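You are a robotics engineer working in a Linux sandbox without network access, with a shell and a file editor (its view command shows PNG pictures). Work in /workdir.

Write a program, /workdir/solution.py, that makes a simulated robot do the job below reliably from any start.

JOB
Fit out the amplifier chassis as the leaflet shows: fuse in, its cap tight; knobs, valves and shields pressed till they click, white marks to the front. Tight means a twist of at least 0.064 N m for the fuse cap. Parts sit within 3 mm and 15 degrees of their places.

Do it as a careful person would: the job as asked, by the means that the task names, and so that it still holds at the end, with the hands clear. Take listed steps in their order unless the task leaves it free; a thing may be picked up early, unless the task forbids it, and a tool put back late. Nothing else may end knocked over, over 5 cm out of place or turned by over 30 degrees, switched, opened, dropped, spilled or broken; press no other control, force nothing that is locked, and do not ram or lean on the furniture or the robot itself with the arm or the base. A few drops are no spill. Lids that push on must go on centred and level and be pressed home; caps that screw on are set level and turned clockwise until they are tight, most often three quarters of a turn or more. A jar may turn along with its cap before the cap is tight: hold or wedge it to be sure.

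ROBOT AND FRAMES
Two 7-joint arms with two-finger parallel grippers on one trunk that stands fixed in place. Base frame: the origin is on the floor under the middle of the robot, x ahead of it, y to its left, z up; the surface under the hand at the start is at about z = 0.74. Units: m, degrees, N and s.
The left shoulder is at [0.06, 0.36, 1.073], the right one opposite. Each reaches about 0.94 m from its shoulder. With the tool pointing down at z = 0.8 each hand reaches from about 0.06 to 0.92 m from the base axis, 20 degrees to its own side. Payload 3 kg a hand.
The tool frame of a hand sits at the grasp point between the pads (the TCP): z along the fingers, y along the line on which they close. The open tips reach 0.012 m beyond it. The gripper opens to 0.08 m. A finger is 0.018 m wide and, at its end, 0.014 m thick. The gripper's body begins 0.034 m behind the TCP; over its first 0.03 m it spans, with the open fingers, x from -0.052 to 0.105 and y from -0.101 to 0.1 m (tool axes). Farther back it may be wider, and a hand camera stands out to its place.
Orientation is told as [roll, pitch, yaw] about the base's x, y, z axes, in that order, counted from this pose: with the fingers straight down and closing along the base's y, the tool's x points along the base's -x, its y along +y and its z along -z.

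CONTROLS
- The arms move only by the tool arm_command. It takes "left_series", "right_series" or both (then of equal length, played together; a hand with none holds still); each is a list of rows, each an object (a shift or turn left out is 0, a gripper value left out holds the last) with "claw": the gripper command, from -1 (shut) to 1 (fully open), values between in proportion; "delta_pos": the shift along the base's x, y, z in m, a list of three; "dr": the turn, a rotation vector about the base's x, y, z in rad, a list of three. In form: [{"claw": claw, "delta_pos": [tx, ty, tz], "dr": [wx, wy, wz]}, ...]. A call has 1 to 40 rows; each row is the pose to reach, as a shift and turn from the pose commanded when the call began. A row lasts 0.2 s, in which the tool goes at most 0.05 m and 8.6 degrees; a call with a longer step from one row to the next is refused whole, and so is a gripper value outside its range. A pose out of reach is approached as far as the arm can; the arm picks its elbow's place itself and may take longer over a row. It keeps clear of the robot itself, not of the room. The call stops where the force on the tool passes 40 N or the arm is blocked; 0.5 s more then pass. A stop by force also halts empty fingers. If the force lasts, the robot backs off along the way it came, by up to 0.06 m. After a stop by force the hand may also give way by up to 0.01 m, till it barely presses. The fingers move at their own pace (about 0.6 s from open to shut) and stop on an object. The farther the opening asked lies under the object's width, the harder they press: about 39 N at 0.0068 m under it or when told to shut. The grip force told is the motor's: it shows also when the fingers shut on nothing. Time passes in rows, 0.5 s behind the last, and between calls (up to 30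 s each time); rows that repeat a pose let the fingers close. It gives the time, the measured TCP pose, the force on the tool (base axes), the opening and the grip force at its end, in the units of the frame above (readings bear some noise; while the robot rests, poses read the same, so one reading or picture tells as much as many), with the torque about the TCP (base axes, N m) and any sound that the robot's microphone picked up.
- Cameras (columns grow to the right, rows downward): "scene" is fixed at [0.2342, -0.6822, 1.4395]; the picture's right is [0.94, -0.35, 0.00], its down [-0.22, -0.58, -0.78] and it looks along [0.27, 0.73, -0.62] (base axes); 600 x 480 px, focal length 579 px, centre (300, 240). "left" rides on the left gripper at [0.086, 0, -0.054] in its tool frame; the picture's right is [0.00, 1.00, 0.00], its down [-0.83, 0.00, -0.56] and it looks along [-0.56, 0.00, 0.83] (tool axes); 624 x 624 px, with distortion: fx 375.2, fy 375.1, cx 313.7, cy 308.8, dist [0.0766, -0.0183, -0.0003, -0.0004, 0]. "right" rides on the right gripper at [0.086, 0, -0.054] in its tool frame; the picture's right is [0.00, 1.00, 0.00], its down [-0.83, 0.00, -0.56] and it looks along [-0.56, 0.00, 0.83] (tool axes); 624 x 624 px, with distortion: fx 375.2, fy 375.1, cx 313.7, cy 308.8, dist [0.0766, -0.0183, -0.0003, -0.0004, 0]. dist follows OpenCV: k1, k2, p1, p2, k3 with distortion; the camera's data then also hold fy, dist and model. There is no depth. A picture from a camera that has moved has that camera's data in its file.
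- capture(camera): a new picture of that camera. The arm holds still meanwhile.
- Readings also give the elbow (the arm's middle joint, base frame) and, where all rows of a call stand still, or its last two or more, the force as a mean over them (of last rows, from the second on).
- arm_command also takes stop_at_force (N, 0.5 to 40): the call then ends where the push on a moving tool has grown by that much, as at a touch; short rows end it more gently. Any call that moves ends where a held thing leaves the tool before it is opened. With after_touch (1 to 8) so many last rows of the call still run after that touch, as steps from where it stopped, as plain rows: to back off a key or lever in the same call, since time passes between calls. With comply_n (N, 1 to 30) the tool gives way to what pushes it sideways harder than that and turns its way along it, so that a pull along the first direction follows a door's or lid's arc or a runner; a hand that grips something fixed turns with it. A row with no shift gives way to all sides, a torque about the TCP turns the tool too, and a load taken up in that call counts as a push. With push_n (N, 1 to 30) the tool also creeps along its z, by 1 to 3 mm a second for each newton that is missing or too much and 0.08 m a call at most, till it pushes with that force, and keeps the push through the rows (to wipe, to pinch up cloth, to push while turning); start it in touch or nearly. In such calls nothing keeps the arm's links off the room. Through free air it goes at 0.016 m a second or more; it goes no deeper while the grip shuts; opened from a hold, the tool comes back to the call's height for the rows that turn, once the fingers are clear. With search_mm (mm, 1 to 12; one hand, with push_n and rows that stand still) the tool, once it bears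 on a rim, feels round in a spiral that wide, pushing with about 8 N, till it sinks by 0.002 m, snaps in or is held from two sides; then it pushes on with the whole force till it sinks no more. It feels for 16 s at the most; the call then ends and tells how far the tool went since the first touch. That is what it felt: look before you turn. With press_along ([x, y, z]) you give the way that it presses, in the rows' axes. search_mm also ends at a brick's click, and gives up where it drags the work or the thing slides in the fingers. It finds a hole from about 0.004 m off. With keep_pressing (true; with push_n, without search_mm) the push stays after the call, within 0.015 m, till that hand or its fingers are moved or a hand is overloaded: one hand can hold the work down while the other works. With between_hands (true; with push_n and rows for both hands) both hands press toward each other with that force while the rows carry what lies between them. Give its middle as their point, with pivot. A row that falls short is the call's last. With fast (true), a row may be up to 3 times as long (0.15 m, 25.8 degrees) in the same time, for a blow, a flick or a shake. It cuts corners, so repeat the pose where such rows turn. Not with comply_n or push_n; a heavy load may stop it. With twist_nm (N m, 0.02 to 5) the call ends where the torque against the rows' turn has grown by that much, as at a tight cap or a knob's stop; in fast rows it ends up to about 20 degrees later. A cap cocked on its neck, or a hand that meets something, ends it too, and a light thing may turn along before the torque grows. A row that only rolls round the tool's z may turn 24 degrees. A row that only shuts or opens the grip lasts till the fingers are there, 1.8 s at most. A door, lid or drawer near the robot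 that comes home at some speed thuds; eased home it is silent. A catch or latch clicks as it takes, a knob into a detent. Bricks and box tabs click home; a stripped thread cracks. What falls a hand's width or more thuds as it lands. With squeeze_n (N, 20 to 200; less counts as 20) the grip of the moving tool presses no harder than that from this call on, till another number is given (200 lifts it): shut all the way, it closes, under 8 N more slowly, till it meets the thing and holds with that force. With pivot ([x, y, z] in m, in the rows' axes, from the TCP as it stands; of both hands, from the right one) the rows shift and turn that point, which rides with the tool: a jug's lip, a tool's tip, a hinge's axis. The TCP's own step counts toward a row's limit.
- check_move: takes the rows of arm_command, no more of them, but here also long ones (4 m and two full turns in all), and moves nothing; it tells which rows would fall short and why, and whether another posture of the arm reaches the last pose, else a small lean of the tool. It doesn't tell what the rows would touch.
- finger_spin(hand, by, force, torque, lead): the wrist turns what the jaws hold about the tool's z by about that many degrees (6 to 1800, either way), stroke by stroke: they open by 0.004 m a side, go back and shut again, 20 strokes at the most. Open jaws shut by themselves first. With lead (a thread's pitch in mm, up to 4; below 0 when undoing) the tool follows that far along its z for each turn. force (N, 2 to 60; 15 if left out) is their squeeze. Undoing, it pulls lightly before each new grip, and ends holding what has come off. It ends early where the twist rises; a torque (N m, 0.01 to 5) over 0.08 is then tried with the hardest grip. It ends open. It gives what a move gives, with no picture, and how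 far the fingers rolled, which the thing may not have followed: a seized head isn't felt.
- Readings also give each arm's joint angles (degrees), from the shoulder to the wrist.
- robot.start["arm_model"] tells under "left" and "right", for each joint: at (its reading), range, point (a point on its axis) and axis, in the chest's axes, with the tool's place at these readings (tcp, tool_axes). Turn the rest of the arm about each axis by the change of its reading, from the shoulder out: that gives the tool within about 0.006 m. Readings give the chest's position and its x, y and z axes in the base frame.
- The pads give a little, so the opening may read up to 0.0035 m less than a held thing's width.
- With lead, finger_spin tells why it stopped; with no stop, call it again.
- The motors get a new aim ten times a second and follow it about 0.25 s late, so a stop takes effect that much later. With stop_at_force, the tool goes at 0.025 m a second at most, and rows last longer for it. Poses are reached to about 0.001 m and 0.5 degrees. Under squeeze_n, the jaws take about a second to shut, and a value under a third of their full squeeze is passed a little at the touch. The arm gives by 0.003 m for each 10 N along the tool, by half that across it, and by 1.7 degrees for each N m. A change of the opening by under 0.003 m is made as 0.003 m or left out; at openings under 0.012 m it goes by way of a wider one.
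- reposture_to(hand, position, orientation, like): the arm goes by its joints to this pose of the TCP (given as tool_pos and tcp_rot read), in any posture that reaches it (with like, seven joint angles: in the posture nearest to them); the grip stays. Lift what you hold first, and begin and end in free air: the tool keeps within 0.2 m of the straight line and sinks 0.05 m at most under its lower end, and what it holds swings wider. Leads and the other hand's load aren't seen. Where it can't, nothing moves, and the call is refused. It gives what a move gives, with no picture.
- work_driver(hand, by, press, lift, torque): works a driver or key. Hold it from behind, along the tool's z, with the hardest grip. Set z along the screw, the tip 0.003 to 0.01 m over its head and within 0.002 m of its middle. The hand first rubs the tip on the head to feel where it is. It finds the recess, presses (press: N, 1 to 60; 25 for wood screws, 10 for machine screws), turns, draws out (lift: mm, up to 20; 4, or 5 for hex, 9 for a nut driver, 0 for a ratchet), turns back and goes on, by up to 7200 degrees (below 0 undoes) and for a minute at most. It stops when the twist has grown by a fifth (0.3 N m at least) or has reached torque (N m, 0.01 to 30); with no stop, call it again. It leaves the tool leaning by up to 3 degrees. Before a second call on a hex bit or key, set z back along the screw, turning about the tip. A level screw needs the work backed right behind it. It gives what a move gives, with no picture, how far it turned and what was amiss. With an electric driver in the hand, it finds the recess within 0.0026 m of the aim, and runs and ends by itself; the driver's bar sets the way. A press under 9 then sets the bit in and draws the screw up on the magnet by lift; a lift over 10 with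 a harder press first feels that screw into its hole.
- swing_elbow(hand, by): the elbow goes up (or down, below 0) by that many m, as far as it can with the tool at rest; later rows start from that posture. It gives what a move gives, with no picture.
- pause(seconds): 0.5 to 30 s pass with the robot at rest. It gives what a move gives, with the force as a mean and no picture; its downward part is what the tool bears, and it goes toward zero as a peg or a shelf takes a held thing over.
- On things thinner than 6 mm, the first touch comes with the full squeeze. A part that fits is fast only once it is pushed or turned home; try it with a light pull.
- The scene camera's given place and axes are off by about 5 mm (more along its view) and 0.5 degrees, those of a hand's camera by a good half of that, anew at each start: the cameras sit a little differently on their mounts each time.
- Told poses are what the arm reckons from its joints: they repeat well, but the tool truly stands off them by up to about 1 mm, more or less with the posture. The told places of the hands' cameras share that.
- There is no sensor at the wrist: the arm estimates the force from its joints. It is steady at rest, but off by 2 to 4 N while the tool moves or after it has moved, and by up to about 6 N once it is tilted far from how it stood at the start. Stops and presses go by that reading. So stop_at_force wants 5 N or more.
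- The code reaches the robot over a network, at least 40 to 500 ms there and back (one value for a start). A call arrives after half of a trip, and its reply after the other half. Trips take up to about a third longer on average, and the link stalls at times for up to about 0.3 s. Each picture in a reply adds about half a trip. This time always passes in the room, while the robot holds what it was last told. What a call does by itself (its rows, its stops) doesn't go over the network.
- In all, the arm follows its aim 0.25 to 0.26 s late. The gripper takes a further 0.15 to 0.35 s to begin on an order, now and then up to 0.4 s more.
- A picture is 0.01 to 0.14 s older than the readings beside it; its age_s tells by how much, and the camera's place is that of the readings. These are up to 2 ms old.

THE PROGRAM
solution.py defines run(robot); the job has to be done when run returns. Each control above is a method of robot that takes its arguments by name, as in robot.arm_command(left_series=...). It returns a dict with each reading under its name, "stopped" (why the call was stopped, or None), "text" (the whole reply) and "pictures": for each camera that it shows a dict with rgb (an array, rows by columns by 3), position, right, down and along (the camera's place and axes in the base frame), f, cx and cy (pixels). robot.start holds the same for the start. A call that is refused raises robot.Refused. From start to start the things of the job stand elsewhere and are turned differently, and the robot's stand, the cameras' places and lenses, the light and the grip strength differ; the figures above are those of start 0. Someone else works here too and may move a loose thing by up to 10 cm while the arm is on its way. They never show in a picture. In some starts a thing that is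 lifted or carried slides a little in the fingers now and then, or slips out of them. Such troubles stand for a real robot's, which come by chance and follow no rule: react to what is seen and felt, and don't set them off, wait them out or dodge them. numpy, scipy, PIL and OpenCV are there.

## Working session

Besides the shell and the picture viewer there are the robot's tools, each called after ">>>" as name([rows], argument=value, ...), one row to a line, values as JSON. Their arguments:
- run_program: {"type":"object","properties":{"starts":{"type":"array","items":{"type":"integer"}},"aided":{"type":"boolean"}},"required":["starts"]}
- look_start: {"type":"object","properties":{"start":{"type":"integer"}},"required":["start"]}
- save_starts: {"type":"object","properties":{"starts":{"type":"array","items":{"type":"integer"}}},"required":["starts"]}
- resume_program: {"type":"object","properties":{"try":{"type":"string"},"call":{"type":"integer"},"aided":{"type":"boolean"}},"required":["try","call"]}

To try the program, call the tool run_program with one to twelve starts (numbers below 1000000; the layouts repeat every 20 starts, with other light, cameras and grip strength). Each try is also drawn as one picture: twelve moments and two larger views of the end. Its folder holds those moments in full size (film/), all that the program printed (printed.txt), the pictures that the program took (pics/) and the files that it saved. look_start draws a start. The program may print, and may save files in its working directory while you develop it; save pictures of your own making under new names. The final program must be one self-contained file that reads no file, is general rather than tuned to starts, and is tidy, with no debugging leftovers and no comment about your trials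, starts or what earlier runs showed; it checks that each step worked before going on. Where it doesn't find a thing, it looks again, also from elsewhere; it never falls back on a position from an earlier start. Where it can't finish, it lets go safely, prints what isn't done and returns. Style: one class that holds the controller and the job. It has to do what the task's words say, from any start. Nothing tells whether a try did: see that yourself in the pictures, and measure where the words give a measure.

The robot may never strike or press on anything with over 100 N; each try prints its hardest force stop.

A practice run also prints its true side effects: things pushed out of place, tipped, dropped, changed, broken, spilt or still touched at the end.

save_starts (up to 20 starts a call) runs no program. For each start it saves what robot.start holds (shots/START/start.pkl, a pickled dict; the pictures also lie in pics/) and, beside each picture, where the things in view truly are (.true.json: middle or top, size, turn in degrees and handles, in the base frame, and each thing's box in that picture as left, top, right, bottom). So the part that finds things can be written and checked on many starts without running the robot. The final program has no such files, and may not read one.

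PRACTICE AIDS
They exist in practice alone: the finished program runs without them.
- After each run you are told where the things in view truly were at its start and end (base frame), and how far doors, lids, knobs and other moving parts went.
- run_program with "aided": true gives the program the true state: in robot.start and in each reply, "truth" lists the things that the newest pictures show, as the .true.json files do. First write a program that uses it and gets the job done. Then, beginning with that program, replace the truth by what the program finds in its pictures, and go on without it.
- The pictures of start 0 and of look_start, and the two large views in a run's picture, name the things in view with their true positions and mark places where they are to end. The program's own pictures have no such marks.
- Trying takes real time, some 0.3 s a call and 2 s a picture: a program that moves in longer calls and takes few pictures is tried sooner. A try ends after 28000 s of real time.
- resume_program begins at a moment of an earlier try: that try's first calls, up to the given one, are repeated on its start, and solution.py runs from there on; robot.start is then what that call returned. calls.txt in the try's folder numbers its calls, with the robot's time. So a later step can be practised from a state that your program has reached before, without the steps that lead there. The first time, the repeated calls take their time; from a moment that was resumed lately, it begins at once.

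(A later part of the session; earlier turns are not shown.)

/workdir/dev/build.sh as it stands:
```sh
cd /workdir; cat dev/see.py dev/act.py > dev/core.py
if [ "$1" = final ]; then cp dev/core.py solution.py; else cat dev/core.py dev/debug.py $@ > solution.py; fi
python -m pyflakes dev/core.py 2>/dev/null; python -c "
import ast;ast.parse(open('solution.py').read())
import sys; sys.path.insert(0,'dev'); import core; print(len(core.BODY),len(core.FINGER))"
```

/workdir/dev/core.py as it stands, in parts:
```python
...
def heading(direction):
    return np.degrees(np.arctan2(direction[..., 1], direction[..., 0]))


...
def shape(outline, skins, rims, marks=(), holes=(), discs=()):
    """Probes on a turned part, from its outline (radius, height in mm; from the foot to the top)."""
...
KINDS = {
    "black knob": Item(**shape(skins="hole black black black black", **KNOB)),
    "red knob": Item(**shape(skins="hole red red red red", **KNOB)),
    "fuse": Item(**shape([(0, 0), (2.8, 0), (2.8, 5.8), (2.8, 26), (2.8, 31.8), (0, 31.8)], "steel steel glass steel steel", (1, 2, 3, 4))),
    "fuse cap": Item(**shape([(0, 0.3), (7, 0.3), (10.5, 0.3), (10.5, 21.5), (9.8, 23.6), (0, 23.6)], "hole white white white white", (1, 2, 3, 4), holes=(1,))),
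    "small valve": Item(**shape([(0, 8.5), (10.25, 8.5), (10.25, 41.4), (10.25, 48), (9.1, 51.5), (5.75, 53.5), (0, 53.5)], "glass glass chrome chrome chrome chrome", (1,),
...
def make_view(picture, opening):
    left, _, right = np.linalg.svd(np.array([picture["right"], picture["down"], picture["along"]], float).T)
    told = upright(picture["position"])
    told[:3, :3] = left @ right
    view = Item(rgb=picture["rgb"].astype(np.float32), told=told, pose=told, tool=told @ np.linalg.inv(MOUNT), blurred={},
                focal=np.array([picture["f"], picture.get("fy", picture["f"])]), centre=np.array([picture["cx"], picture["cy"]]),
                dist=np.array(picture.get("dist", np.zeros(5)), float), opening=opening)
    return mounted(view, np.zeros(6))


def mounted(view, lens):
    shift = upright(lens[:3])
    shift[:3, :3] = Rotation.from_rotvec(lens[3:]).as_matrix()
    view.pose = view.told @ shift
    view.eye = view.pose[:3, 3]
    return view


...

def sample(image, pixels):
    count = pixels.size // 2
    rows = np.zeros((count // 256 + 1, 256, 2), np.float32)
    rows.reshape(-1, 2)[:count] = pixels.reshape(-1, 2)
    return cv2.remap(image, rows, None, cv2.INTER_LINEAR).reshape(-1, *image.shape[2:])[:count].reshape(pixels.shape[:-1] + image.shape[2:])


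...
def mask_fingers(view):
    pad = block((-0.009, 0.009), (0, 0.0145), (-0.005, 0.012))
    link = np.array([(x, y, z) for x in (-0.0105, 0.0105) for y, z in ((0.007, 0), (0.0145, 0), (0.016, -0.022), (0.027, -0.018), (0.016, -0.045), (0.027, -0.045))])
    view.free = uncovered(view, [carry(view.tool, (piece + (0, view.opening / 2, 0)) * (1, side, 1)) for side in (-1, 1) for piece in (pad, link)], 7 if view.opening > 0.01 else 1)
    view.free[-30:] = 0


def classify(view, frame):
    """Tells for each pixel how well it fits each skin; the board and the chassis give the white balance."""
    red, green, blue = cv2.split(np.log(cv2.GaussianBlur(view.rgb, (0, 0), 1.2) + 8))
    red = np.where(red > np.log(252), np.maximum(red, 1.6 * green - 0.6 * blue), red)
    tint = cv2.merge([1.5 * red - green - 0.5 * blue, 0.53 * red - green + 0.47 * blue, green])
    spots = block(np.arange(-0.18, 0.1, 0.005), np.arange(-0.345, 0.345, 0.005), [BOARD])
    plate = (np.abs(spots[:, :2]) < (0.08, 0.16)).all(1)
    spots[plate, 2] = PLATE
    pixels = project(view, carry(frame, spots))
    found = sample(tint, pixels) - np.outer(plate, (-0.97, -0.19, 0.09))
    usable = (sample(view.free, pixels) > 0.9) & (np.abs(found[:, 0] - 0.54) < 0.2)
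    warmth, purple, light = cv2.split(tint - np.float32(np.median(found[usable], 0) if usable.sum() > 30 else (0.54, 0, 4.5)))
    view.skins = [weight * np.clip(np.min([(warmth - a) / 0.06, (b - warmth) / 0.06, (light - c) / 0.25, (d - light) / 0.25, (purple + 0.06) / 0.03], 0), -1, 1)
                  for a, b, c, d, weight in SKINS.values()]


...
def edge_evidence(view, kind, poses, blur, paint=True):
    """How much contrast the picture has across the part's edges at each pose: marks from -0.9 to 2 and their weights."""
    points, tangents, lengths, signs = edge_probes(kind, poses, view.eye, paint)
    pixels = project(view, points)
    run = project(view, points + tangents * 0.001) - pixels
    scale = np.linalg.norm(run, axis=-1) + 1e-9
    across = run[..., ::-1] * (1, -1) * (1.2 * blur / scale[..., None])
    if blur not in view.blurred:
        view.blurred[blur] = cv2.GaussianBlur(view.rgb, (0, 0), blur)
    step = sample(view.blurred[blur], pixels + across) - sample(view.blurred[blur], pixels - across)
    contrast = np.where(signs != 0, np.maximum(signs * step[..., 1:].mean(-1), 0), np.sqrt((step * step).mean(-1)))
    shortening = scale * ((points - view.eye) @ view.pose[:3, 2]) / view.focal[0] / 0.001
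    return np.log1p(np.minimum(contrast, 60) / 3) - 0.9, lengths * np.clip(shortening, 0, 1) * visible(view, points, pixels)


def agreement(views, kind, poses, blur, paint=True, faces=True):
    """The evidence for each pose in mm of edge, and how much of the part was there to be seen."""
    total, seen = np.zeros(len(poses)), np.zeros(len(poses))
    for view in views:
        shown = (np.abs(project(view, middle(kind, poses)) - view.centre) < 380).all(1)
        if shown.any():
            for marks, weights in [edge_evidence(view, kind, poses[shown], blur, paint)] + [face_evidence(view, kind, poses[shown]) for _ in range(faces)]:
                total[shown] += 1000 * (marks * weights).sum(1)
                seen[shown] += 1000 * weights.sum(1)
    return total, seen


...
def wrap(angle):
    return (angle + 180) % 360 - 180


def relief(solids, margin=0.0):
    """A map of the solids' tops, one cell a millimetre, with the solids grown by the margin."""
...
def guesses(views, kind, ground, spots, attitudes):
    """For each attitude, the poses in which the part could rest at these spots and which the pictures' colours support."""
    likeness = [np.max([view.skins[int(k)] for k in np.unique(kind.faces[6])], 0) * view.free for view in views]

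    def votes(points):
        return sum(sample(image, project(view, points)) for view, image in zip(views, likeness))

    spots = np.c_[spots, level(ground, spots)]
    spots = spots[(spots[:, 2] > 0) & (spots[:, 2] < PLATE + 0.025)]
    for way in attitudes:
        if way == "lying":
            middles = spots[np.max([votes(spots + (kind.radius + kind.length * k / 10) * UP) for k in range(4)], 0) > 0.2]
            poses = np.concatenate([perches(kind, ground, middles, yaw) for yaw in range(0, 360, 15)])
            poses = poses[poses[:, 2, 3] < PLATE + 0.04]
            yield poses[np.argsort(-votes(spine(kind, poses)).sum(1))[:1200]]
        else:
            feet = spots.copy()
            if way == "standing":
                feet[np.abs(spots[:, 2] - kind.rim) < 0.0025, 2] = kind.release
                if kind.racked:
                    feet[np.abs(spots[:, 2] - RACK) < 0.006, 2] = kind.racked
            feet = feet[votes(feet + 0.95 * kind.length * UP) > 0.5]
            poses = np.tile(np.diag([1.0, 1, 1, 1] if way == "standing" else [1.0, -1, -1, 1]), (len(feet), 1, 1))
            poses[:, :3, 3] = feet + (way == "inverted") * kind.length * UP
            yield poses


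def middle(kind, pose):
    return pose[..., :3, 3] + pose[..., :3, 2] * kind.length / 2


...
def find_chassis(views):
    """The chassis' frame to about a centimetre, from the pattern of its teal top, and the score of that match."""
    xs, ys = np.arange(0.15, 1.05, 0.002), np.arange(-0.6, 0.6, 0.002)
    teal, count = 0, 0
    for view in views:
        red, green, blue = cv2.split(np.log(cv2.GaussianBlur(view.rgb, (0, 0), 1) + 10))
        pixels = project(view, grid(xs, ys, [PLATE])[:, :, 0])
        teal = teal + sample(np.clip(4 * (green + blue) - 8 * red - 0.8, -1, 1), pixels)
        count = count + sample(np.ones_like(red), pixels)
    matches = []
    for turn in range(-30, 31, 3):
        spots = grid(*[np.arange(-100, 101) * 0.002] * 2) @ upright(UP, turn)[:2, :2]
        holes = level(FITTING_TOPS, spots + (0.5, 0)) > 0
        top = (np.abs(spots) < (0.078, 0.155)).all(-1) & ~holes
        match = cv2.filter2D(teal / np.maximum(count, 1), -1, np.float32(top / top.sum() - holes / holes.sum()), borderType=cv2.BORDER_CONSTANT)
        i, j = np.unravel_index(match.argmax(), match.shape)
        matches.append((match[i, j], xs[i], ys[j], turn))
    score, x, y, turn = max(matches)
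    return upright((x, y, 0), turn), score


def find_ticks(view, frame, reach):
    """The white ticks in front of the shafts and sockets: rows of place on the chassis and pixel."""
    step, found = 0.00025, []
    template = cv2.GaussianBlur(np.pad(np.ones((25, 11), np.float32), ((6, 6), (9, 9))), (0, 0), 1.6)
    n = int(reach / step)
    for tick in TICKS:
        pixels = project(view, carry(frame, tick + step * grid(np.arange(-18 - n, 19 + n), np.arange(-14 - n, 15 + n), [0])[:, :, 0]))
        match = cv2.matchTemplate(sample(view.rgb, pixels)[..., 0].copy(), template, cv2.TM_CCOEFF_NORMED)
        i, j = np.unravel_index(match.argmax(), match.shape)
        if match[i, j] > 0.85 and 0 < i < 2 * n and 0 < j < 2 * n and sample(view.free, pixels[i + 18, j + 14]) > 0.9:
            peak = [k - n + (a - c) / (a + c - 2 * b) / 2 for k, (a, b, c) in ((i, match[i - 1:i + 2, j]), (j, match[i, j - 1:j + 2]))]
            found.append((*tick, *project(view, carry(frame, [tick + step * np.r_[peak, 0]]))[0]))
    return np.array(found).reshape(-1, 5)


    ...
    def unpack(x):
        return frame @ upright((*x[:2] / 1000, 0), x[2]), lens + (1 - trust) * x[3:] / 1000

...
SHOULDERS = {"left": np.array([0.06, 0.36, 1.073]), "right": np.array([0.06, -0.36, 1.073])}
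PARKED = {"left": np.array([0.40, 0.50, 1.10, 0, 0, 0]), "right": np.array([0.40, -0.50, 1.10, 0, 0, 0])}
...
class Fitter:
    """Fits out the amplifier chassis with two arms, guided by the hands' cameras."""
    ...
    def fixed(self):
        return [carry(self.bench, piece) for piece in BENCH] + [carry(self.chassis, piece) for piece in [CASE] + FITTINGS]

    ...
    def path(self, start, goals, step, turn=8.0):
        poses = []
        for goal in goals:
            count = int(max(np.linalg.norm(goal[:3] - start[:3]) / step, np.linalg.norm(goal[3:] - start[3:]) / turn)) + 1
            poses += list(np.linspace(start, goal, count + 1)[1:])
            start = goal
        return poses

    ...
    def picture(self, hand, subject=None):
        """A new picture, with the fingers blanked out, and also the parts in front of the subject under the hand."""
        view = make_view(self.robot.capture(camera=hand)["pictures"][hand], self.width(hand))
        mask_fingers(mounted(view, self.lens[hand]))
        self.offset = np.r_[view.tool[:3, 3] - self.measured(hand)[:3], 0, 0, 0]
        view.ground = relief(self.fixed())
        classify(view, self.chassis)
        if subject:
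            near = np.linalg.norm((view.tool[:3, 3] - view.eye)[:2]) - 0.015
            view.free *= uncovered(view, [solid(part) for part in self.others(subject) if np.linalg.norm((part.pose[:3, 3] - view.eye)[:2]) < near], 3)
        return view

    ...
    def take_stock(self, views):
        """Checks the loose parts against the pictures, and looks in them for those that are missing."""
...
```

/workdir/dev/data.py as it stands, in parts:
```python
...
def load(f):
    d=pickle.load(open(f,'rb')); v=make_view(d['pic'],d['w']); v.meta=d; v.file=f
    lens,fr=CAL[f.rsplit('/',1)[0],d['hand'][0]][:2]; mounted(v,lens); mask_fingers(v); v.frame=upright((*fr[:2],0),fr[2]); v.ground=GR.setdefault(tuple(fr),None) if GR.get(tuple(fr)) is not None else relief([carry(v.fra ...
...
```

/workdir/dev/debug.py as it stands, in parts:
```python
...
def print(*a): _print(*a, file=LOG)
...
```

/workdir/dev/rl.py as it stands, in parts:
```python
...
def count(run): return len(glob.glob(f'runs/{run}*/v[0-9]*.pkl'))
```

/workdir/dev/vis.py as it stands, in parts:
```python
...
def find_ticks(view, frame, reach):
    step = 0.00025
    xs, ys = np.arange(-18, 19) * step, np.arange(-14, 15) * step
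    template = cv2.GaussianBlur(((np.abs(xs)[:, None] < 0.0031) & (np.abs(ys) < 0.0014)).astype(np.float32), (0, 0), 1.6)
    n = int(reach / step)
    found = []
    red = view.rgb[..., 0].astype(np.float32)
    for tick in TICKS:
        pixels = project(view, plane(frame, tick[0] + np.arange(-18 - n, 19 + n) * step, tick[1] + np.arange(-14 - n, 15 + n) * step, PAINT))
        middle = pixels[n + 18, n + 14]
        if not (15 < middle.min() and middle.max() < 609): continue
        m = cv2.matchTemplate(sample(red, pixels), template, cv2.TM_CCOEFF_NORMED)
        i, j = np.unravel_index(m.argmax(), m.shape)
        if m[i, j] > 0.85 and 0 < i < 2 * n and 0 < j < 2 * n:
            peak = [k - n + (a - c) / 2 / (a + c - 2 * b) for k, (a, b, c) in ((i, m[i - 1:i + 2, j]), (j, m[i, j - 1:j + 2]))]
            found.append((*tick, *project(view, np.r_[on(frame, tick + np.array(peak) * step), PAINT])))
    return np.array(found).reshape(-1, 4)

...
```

```bash
cd /workdir && cp dev/see.py dev/see_047.py && cp dev/act.py dev/act_047.py && cp dev/core.py dev/core47.py && python - <<'E'
def rep(s,a,b):
    assert s.count(a)==1,(a,s.count(a)); return s.replace(a,b)
s=open('dev/see.py').read()
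s=rep(s,'rgb=picture["rgb"].astype(np.float32)','rgb=picture["rgb"]')
s=rep(s,'''def sample(image, pixels):
''','''def blurred(view, blur):
    return cv2.GaussianBlur(view.rgb.astype(np.float32), (0, 0), blur)


def packed(image):
    """The image in half the memory, for sample() to unpack."""
    return (128 * image).round().astype(np.int16)


def sample(image, pixels):
''')
s=rep(s,'''    return cv2.remap(image, rows, None, cv2.INTER_LINEAR).reshape(-1, *image.shape[2:])[:count].reshape(pixels.shape[:-1] + image.shape[2:])
''','''    values = cv2.remap(image, rows, None, cv2.INTER_LINEAR).reshape(-1, *image.shape[2:])[:count].reshape(pixels.shape[:-1] + image.shape[2:])
    return values / np.float32(128 if image.dtype == np.int16 else 1)
''')
s=rep(s,'np.log(cv2.GaussianBlur(view.rgb, (0, 0), 1.2) + 8)','np.log(blurred(view, 1.2) + 8)')
s=rep(s,'np.log(cv2.GaussianBlur(view.rgb, (0, 0), 1) + 10)','np.log(blurred(view, 1) + 10)')
s=rep(s,'view.blurred[blur] = cv2.GaussianBlur(view.rgb, (0, 0), blur)','view.blurred[blur] = packed(blurred(view, blur))')
s=rep(s,'''    view.skins = [weight * np.clip(np.min([(warmth - a) / 0.06, (b - warmth) / 0.06, (light - c) / 0.25, (d - light) / 0.25, (purple + 0.06) / 0.03], 0), -1, 1)
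''','''    view.skins = [packed(weight * np.min([(warmth - a) / 0.06, (b - warmth) / 0.06, (light - c) / 0.25, (d - light) / 0.25, (purple + 0.06) / 0.03], 0).clip(-1, 1))
''')
s=rep(s,'likeness = [np.max([view.skins[int(k)] for k in np.unique(kind.faces[6])], 0) * view.free for view in views]',
 'likeness = [np.int16(np.max([view.skins[int(k)] for k in np.unique(kind.faces[6])], 0) * view.free) for view in views]')
s=rep(s,'    step, found = 0.00025, []\n','    step, red, found = 0.00025, view.rgb[..., 0].astype(np.float32), []\n')
s=rep(s,'sample(view.rgb, pixels)[..., 0].copy()','sample(red, pixels)')
open('dev/see.py','w').write(s)
s=open('dev/act.py').read()
s=rep(s,'''        for view in views:
            view.ground = relief(self.fixed())
            classify(view, self.chassis)
''','''        ground = relief(self.fixed())
        for view in views:
            view.ground = ground
            classify(view, self.chassis)
''')
open('dev/act.py','w').write(s)
E
sh dev/build.sh final; python -c "import cv2,numpy;print(cv2.__version__,numpy.__version__)"
cat > dev/mem.py <<'E'
import sys,glob,pickle,resource,time,importlib; sys.path.insert(0,'dev')
C=importlib.import_module(sys.argv[1]); globals().update({k:v for k,v in vars(C).items() if k[0]!='_'})
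def rss(): return resource.getrusage(resource.RUSAGE_SELF).ru_maxrss//1024
class R:
    start={h+k:v for h in SHOULDERS for k,v in (("_tool_pos",PARKED[h][:3]),("_tcp_rot",np.zeros(3)),("_joint angles",np.zeros(7)))}
out={}
for run in sys.argv[2:]:
    D=[pickle.load(open(f'runs/{run}/v{n:03d}.pkl','rb')) for n in range(11)]
    me=Fitter(R); me.chassis,me.bench=D[10]['chassis'],D[10]['bench']; g=relief(me.fixed()); views=[]
    for k,d in enumerate(D[:10]):
        d['pic']['rgb']=cv2.imdecode(d['pic']['rgb'],1); v=make_view(d['pic'],d['w'])
        lens=[e['lens'] for e in (pickle.load(open(f'runs/{run}/v{n:03d}.pkl','rb')) for n in range(5,60)) if e['hand']==d['hand'] and e['lens'].any()]
        mask_fingers(mounted(v,lens[0] if lens else np.zeros(6))); v.ground=g; classify(v,me.chassis); views.append(v)
    t=time.process_time(); me.take_stock(views); print(run,len(me.loose),'cpu %.0f s'%(time.process_time()-t),rss(),'MB'); out[run]=[(p.name,p.pose) for p in me.loose]
    del views,D,v
pickle.dump(out,open(f'/tmp/{sys.argv[1]}.pkl','wb'))
E
RS="046_start281 046_start296 046_start297 046_start282 046_start283 046_start284 044_start276 044_start277"
(python dev/mem.py core47 $RS > /tmp/a.txt &  python dev/mem.py core $RS > /tmp/b.txt; wait); paste /tmp/a.txt /tmp/b.txt
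python - <<'E'
import sys,pickle; sys.path.insert(0,'dev')
from core import *
a,b=[pickle.load(open(f'/tmp/{n}.pkl','rb')) for n in('core47','core')]
for r in a:
    w=[]
    for n,p in a[r]:
        q=min((q for m,q in b[r] if m==n),key=lambda q:np.linalg.norm(middle(KINDS[n],q)-middle(KINDS[n],p)))
        w.append((round(1000*float(np.linalg.norm(middle(KINDS[n],q)-middle(KINDS[n],p))),1),round(float(np.degrees(np.arccos(np.clip(p[:3,2]@q[:3,2],-1,1))))),round(abs(float(wrap(heading(p[:3,0])-heading(q[:3,0]))))*KINDS[n].marked),n))
    print(r,max(w),max(w,key=lambda x:x[1]),max(w,key=lambda x:x[2]))
E
```

```text
1125 168
4.12.0 2.3.5
046_start281 15 cpu 26 s 543 MB	046_start281 15 cpu 26 s 416 MB
046_start296 15 cpu 24 s 543 MB	046_start296 15 cpu 25 s 416 MB
046_start297 15 cpu 24 s 552 MB	046_start297 15 cpu 24 s 416 MB
046_start282 15 cpu 25 s 552 MB	046_start282 15 cpu 25 s 416 MB
046_start283 15 cpu 23 s 552 MB	046_start283 15 cpu 23 s 416 MB
046_start284 15 cpu 23 s 552 MB	046_start284 15 cpu 24 s 416 MB
044_start276 15 cpu 28 s 552 MB	044_start276 15 cpu 28 s 416 MB
044_start277 15 cpu 24 s 552 MB	044_start277 15 cpu 25 s 416 MB
046_start281 (0.2, 0, 0, 'shield') (0.0, 0, 0, 'red knob') (0.0, 0, 0, 'red knob')
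046_start296 (0.1, 0, 0, 'shield') (0.1, 0, 0, 'red knob') (0.1, 0, 0, 'red knob')
046_start297 (0.0, 0, 0, 'small valve') (0.0, 0, 0, 'red knob') (0.0, 0, 0, 'red knob')
046_start282 (0.0, 0, 0, 'small valve') (0.0, 0, 0, 'fuse cap') (0.0, 0, 0, 'fuse cap')
046_start283 (0.1, 0, 1, 'rectifier') (0.0, 0, 0, 'red knob') (0.1, 0, 1, 'rectifier')
046_start284 (0.1, 0, 1, 'red knob') (0.0, 0, 0, 'fuse cap') (0.1, 0, 1, 'red knob')
044_start276 (0.1, 0, 0, 'rectifier') (0.0, 0, 0, 'red knob') (0.0, 0, 0, 'red knob')
044_start277 (0.2, 0, 0, 'fuse') (0.0, 0, 0, 'red knob') (0.0, 0, 1, 'small valve')
```

```bash
cd /workdir && python - <<'E'
s=open('dev/see.py').read()
doc='''"""Fits out the amplifier chassis in the leaflet's order: knobs, fuse and cap, small valves, shields, large valves.

The parts are found by fitting models of their outlines, colours and white marks to the hand cameras' pictures, and the
hands' poses are planned over height maps of what stands on the bench. Units: m, degrees and N, unless stated otherwise.
Places on the chassis are counted from its middle, x to its back and y to its left; a part's z runs from its foot to its top.
"""
'''
if not s.startswith('"""'): open('dev/see.py','w').write(doc+s)
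E
sh dev/build.sh final; python - <<'E'
import ast,re,collections
src=open('/workdir/solution.py').read(); t=ast.parse(src)
used=collections.Counter([n.id for n in ast.walk(t) if isinstance(n,ast.Name) and isinstance(n.ctx,ast.Load)]+[n.attr for n in ast.walk(t) if isinstance(n,ast.Attribute) and isinstance(n.ctx,ast.Load)])
defs=[n.name for n in ast.walk(t) if isinstance(n,(ast.FunctionDef,ast.ClassDef))]+[n.id for b in t.body if isinstance(b,ast.Assign) for n in ast.walk(b) if isinstance(n,ast.Name) and isinstance(n.ctx,ast.Store)]+[a.asname or a.name.split('.')[0] for b in t.body if isinstance(b,(ast.Import,ast.ImportFrom)) for a in b.names]
print('unused',[d for d in defs if not used[d]])
for f in ast.walk(t):
    if isinstance(f,ast.FunctionDef):
        L={n.id for n in ast.walk(f) if isinstance(n,ast.Name) and isinstance(n.ctx,ast.Load)}
        u={n.id for n in ast.walk(f) if isinstance(n,ast.Name) and isinstance(n.ctx,ast.Store)}|{a.arg for a in f.args.args}
        if u-L-{'_','self'}: print(f.name,u-L-{'_','self'})
print(max(map(len,src.split('\n'))),sum(len(l)>160 for l in src.split('\n')))
E
md5sum solution.py; rm -rf runs/00* runs/01* runs/02*
```

```text
1125 168
unused ['__init__']
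192 13
f55e76227a9e531afe25e76fd09ef7b6  solution.py
```

>>> run_program(starts=[310,311,312,313,314,316])

```text
start 310: the program ran to its end; ended at 695 s after 393 calls; force stops 0; side effects: none; picture: runs/048_start310/film.png
truly, at the start (base frame, m): long fuse middle [0.465, -0.285, 0.765], turned -90.0 degrees; black pointer knob middle [0.45, 0.11, 0.757], turned -90.0 degrees; black pointer knob middle [0.45, -0.06, 0.757], turned -55.0 degrees; black pointer knob middle [0.45, 0.053, 0.757], turned -120.0 degrees; red pointer knob middle [0.45, -0.004, 0.757], turned -80.0 degrees; small valve middle [0.46, 0.245, 0.779], turned -90.0 degrees; valve shield middle [0.46, 0.32, 0.779], turned -90.0 degrees; small valve middle [0.52, 0.245, 0.779], turned -120.0 degrees; valve shield middle [0.52, 0.32, 0.779], turned -90.0 degrees; small valve middle [0.58, 0.245, 0.779], turned -75.0 degrees; valve shield middle [0.58, 0.32, 0.779], turned -90.0 degrees; power valve middle [0.605, -0.208, 0.8], turned -70.0 degrees; power valve middle [0.535, -0.208, 0.8], turned -90.0 degrees; rectifier valve middle [0.465, -0.208, 0.792], turned -125.0 degrees; fuse cap middle [0.575, -0.347, 0.75], turned -7.0 degrees; amplifier chassis middle [0.59, 0.02, 0.806], turned -90.0 degrees
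truly, at the end (base frame, m): black pointer knob middle [0.535, 0.02, 0.813], turned -90.0 degrees; black pointer knob middle [0.535, 0.13, 0.813], turned -89.0 degrees; black pointer knob middle [0.535, 0.075, 0.813], turned -90.0 degrees; red pointer knob middle [0.535, -0.035, 0.813], turned -90.0 degrees; small valve middle [0.584, 0.02, 0.83], turned -91.0 degrees; valve shield middle [0.584, 0.02, 0.832], turned -90.0 degrees; small valve middle [0.584, 0.075, 0.83], turned -91.0 degrees; valve shield middle [0.584, 0.075, 0.832], turned -90.0 degrees; small valve middle [0.584, 0.13, 0.83], turned -89.0 degrees; valve shield middle [0.584, 0.13, 0.832], turned -90.0 degrees; power valve middle [0.638, 0.023, 0.853], turned -90.0 degrees; power valve middle [0.638, 0.078, 0.853], turned -90.0 degrees; rectifier valve middle [0.638, -0.032, 0.845], turned -94.0 degrees; fuse cap middle [0.584, -0.055, 0.825], turned 18.0 degrees; amplifier chassis middle [0.59, 0.02, 0.806], turned -90.0 degrees; brown parts board middle [0.55, 0.02, 0.752], turned -90.0 degrees
All parts are fitted.

start 311: the program ran to its end; ended at 731 s after 419 calls; force stops 0; side effects: none; picture: runs/048_start311/film.png
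truly, at the start (base frame, m): long fuse middle [0.565, -0.235, 0.765], turned -90.0 degrees; black pointer knob middle [0.55, 0.16, 0.757], turned -90.0 degrees; black pointer knob middle [0.546, 0.0, 0.757], turned 29.0 degrees; black pointer knob middle [0.55, 0.103, 0.757], turned -120.0 degrees; red pointer knob middle [0.55, 0.046, 0.757], turned -80.0 degrees; small valve middle [0.56, 0.295, 0.779], turned -90.0 degrees; valve shield middle [0.546, 0.389, 0.764], turned 27.0 degrees; small valve middle [0.62, 0.295, 0.779], turned -120.0 degrees; valve shield middle [0.62, 0.37, 0.779], turned -90.0 degrees; small valve middle [0.68, 0.295, 0.779], turned -75.0 degrees; valve shield middle [0.68, 0.37, 0.779], turned -90.0 degrees; power valve middle [0.705, -0.158, 0.8], turned -70.0 degrees; power valve middle [0.635, -0.158, 0.8], turned -90.0 degrees; rectifier valve middle [0.565, -0.158, 0.792], turned -125.0 degrees; fuse cap middle [0.57, -0.3, 0.75], turned -1.0 degrees; amplifier chassis middle [0.69, 0.07, 0.806], turned -90.0 degrees
truly, at the end (base frame, m): black pointer knob middle [0.635, 0.125, 0.813], turned -89.0 degrees; black pointer knob middle [0.635, 0.18, 0.813], turned -88.0 degrees; black pointer knob middle [0.635, 0.07, 0.813], turned -90.0 degrees; red pointer knob middle [0.635, 0.015, 0.813], turned -90.0 degrees; small valve middle [0.684, 0.07, 0.83], turned -89.0 degrees; valve shield middle [0.684, 0.18, 0.832], turned -150.0 degrees; small valve middle [0.684, 0.125, 0.83], turned -92.0 degrees; valve shield middle [0.684, 0.07, 0.832], turned -88.0 degrees; small valve middle [0.684, 0.18, 0.83], turned -91.0 degrees; valve shield middle [0.684, 0.125, 0.832], turned -90.0 degrees; power valve middle [0.738, 0.073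, 0.853], turned -86.0 degrees; power valve middle [0.738, 0.128, 0.853], turned -88.0 degrees; rectifier valve middle [0.738, 0.018, 0.845], turned -88.0 degrees; fuse cap middle [0.684, -0.005, 0.825], turned 162.0 degrees; amplifier chassis middle [0.69, 0.07, 0.806], turned -90.0 degrees; brown parts board middle [0.65, 0.07, 0.752], turned -90.0 degrees
All parts are fitted.

start 312: the program ran to its end; ended at 691 s after 400 calls; force stops 0; side effects: none; picture: runs/048_start312/film.png
truly, at the start (base frame, m): black pointer knob middle [0.466, 0.15, 0.757], turned 145.0 degrees; black pointer knob middle [0.45, -0.01, 0.757], turned -55.0 degrees; black pointer knob middle [0.469, 0.091, 0.757], turned -10.0 degrees; red pointer knob middle [0.45, 0.046, 0.757], turned -80.0 degrees; small valve middle [0.46, 0.295, 0.779], turned -90.0 degrees; valve shield middle [0.46, 0.37, 0.779], turned -90.0 degrees; small valve middle [0.52, 0.295, 0.779], turned -120.0 degrees; valve shield middle [0.52, 0.37, 0.779], turned -90.0 degrees; small valve middle [0.58, 0.295, 0.779], turned -75.0 degrees; valve shield middle [0.58, 0.37, 0.779], turned -90.0 degrees; power valve middle [0.605, -0.158, 0.8], turned -70.0 degrees; power valve middle [0.535, -0.158, 0.8], turned -90.0 degrees; rectifier valve middle [0.465, -0.158, 0.792], turned -125.0 degrees; fuse cap middle [0.595, -0.263, 0.761], turned -155.0 degrees; amplifier chassis middle [0.59, 0.07, 0.806], turned -90.0 degrees; leaflet middle [0.844, 0.032, 0.873], turned -94.0 degrees
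truly, at the end (base frame, m): black pointer knob middle [0.535, 0.125, 0.813], turned -91.0 degrees; black pointer knob middle [0.535, 0.18, 0.813], turned -90.0 degrees; black pointer knob middle [0.535, 0.07, 0.813], turned -89.0 degrees; red pointer knob middle [0.535, 0.015, 0.813], turned -90.0 degrees; small valve middle [0.584, 0.07, 0.83], turned -90.0 degrees; valve shield middle [0.584, 0.07, 0.832], turned -91.0 degrees; small valve middle [0.584, 0.125, 0.83], turned -89.0 degrees; valve shield middle [0.584, 0.125, 0.832], turned -89.0 degrees; small valve middle [0.584, 0.18, 0.83], turned -92.0 degrees; valve shield middle [0.584, 0.18, 0.832], turned -90.0 degrees; power valve middle [0.638, 0.073, 0.853], turned -88.0 degrees; power valve middle [0.638, 0.128, 0.853], turned -92.0 degrees; rectifier valve middle [0.638, 0.018, 0.845], turned -95.0 degrees; fuse cap middle [0.584, -0.005, 0.825], turned -155.0 degrees; amplifier chassis middle [0.59, 0.07, 0.806], turned -90.0 degrees; brown parts board middle [0.55, 0.07, 0.752], turned -90.0 degrees
All parts are fitted.

start 313: the program ran to its end; ended at 669 s after 367 calls; force stops 0; side effects: none; picture: runs/048_start313/film.png
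truly, at the start (base frame, m): long fuse middle [0.515, -0.185, 0.765], turned -90.0 degrees; black pointer knob middle [0.5, 0.21, 0.757], turned -90.0 degrees; black pointer knob middle [0.5, 0.04, 0.757], turned -55.0 degrees; black pointer knob middle [0.5, 0.153, 0.757], turned -120.0 degrees; red pointer knob middle [0.5, 0.096, 0.757], turned -80.0 degrees; small valve middle [0.51, 0.345, 0.779], turned -90.0 degrees; valve shield middle [0.51, 0.42, 0.779], turned -90.0 degrees; small valve middle [0.57, 0.345, 0.779], turned -120.0 degrees; valve shield middle [0.57, 0.42, 0.779], turned -90.0 degrees; small valve middle [0.63, 0.345, 0.779], turned -75.0 degrees; valve shield middle [0.63, 0.42, 0.779], turned -90.0 degrees; power valve middle [0.655, -0.108, 0.8], turned -70.0 degrees; power valve middle [0.585, -0.108, 0.8], turned -90.0 degrees; rectifier valve middle [0.515, -0.108, 0.792], turned -125.0 degrees; fuse cap middle [0.478, -0.002, 0.761], turned 157.0 degrees; amplifier chassis middle [0.64, 0.12, 0.806], turned -90.0 degrees
truly, at the end (base frame, m): black pointer knob middle [0.585, 0.23, 0.813], turned -94.0 degrees; black pointer knob middle [0.585, 0.12, 0.813], turned -90.0 degrees; black pointer knob middle [0.585, 0.175, 0.813], turned -90.0 degrees; red pointer knob middle [0.585, 0.065, 0.813], turned -89.0 degrees; small valve middle [0.634, 0.12, 0.83], turned -91.0 degrees; valve shield middle [0.634, 0.12, 0.832], turned -90.0 degrees; small valve middle [0.634, 0.175, 0.83], turned -90.0 degrees; valve shield middle [0.634, 0.175, 0.832], turned -90.0 degrees; small valve middle [0.634, 0.23, 0.83], turned -91.0 degrees; valve shield middle [0.634, 0.23, 0.832], turned -90.0 degrees; power valve middle [0.688, 0.123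, 0.853], turned -89.0 degrees; power valve middle [0.688, 0.178, 0.853], turned -90.0 degrees; rectifier valve middle [0.688, 0.068, 0.845], turned -91.0 degrees; fuse cap middle [0.634, 0.045, 0.825], turned 157.0 degrees; amplifier chassis middle [0.64, 0.12, 0.806], turned -90.0 degrees; brown parts board middle [0.6, 0.12, 0.752], turned -90.0 degrees
All parts are fitted.

start 314: the program ran to its end; ended at 673 s after 397 calls; force stops 0; side effects: none; picture: runs/048_start314/film.png
truly, at the start (base frame, m): long fuse middle [0.465, -0.285, 0.765], turned -90.0 degrees; black pointer knob middle [0.45, 0.11, 0.757], turned -90.0 degrees; black pointer knob middle [0.45, -0.06, 0.757], turned -55.0 degrees; black pointer knob middle [0.464, 0.067, 0.757], turned -170.0 degrees; red pointer knob middle [0.46, -0.003, 0.757], turned 173.0 degrees; small valve middle [0.46, 0.245, 0.779], turned -90.0 degrees; valve shield middle [0.444, 0.304, 0.764], turned -125.0 degrees; small valve middle [0.52, 0.245, 0.779], turned -120.0 degrees; valve shield middle [0.52, 0.32, 0.779], turned -90.0 degrees; small valve middle [0.58, 0.245, 0.779], turned -75.0 degrees; valve shield middle [0.58, 0.32, 0.779], turned -90.0 degrees; power valve middle [0.605, -0.208, 0.8], turned -70.0 degrees; power valve middle [0.535, -0.208, 0.8], turned -90.0 degrees; rectifier valve middle [0.465, -0.208, 0.792], turned -125.0 degrees; fuse cap middle [0.429, -0.133, 0.761], turned -53.0 degrees; amplifier chassis middle [0.59, 0.02, 0.806], turned -90.0 degrees
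truly, at the end (base frame, m): black pointer knob middle [0.535, 0.075, 0.813], turned -90.0 degrees; black pointer knob middle [0.535, 0.13, 0.813], turned -90.0 degrees; black pointer knob middle [0.535, 0.02, 0.813], turned -91.0 degrees; red pointer knob middle [0.535, -0.035, 0.813], turned -93.0 degrees; small valve middle [0.584, 0.02, 0.83], turned -89.0 degrees; valve shield middle [0.584, 0.13, 0.832], turned 108.0 degrees; small valve middle [0.584, 0.075, 0.83], turned -89.0 degrees; valve shield middle [0.584, 0.02, 0.832], turned -90.0 degrees; small valve middle [0.584, 0.13, 0.83], turned -91.0 degrees; valve shield middle [0.584, 0.075, 0.832], turned -90.0 degrees; power valve middle [0.638, 0.023, 0.853], turned -88.0 degrees; power valve middle [0.638, 0.078, 0.853], turned -90.0 degrees; rectifier valve middle [0.638, -0.032, 0.845], turned -87.0 degrees; fuse cap middle [0.584, -0.055, 0.825], turned -53.0 degrees; amplifier chassis middle [0.59, 0.02, 0.806], turned -90.0 degrees; brown parts board middle [0.55, 0.02, 0.752], turned -90.0 degrees
All parts are fitted.

start 316: the program ran to its end; ended at 790 s after 437 calls; force stops 0; side effects: none; picture: runs/048_start316/film.png
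truly, at the start (base frame, m): long fuse middle [0.365, -0.385, 0.765], turned -90.0 degrees; black pointer knob middle [0.35, 0.01, 0.757], turned -90.0 degrees; black pointer knob middle [0.35, -0.16, 0.757], turned -55.0 degrees; black pointer knob middle [0.35, -0.047, 0.757], turned -120.0 degrees; red pointer knob middle [0.364, -0.12, 0.757], turned -96.0 degrees; small valve middle [0.36, 0.145, 0.779], turned -90.0 degrees; valve shield middle [0.364, 0.234, 0.764], turned -40.0 degrees; small valve middle [0.42, 0.145, 0.779], turned -120.0 degrees; valve shield middle [0.42, 0.22, 0.779], turned -90.0 degrees; small valve middle [0.48, 0.145, 0.779], turned -75.0 degrees; valve shield middle [0.48, 0.22, 0.779], turned -90.0 degrees; power valve middle [0.505, -0.308, 0.8], turned -70.0 degrees; power valve middle [0.435, -0.308, 0.8], turned -90.0 degrees; rectifier valve middle [0.365, -0.308, 0.792], turned -125.0 degrees; fuse cap middle [0.278, -0.301, 0.75], turned -95.0 degrees; amplifier chassis middle [0.49, -0.08, 0.806], turned -90.0 degrees
truly, at the end (base frame, m): black pointer knob middle [0.435, -0.08, 0.813], turned -91.0 degrees; black pointer knob middle [0.435, 0.03, 0.813], turned -90.0 degrees; black pointer knob middle [0.435, -0.025, 0.813], turned -91.0 degrees; red pointer knob middle [0.435, -0.135, 0.813], turned -91.0 degrees; small valve middle [0.484, -0.08, 0.83], turned -90.0 degrees; valve shield middle [0.484, 0.03, 0.832], turned -156.0 degrees; small valve middle [0.484, -0.025, 0.83], turned -90.0 degrees; valve shield middle [0.484, -0.08, 0.832], turned -89.0 degrees; small valve middle [0.484, 0.03, 0.83], turned -91.0 degrees; valve shield middle [0.484, -0.025, 0.832], turned -90.0 degrees; power valve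 middle [0.538, -0.077, 0.853], turned -89.0 degrees; power valve middle [0.538, -0.022, 0.853], turned -90.0 degrees; rectifier valve middle [0.538, -0.132, 0.845], turned -89.0 degrees; fuse cap middle [0.484, -0.155, 0.825], turned -180.0 degrees; amplifier chassis middle [0.49, -0.08, 0.806], turned -90.0 degrees; brown parts board middle [0.45, -0.08, 0.752], turned -90.0 degrees
All parts are fitted.
```

```bash
cd /workdir && ls runs/048_start314/pics | tail -2; python - <<'E'
import glob,cv2,numpy as np
ims=[]
for s in (314,311):
    f=sorted(glob.glob(f'runs/048_start{s}/pics/*_left.png'))[-1]; im=cv2.imread(f)[::-1,::-1]
    ims.append(cv2.resize(im[170:400,130:490],None,fx=1.7,fy=1.7,interpolation=cv2.INTER_CUBIC))
cv2.imwrite('/tmp/v.png',np.hstack(ims))
E
```

```text
440_left.json
440_left.png
```

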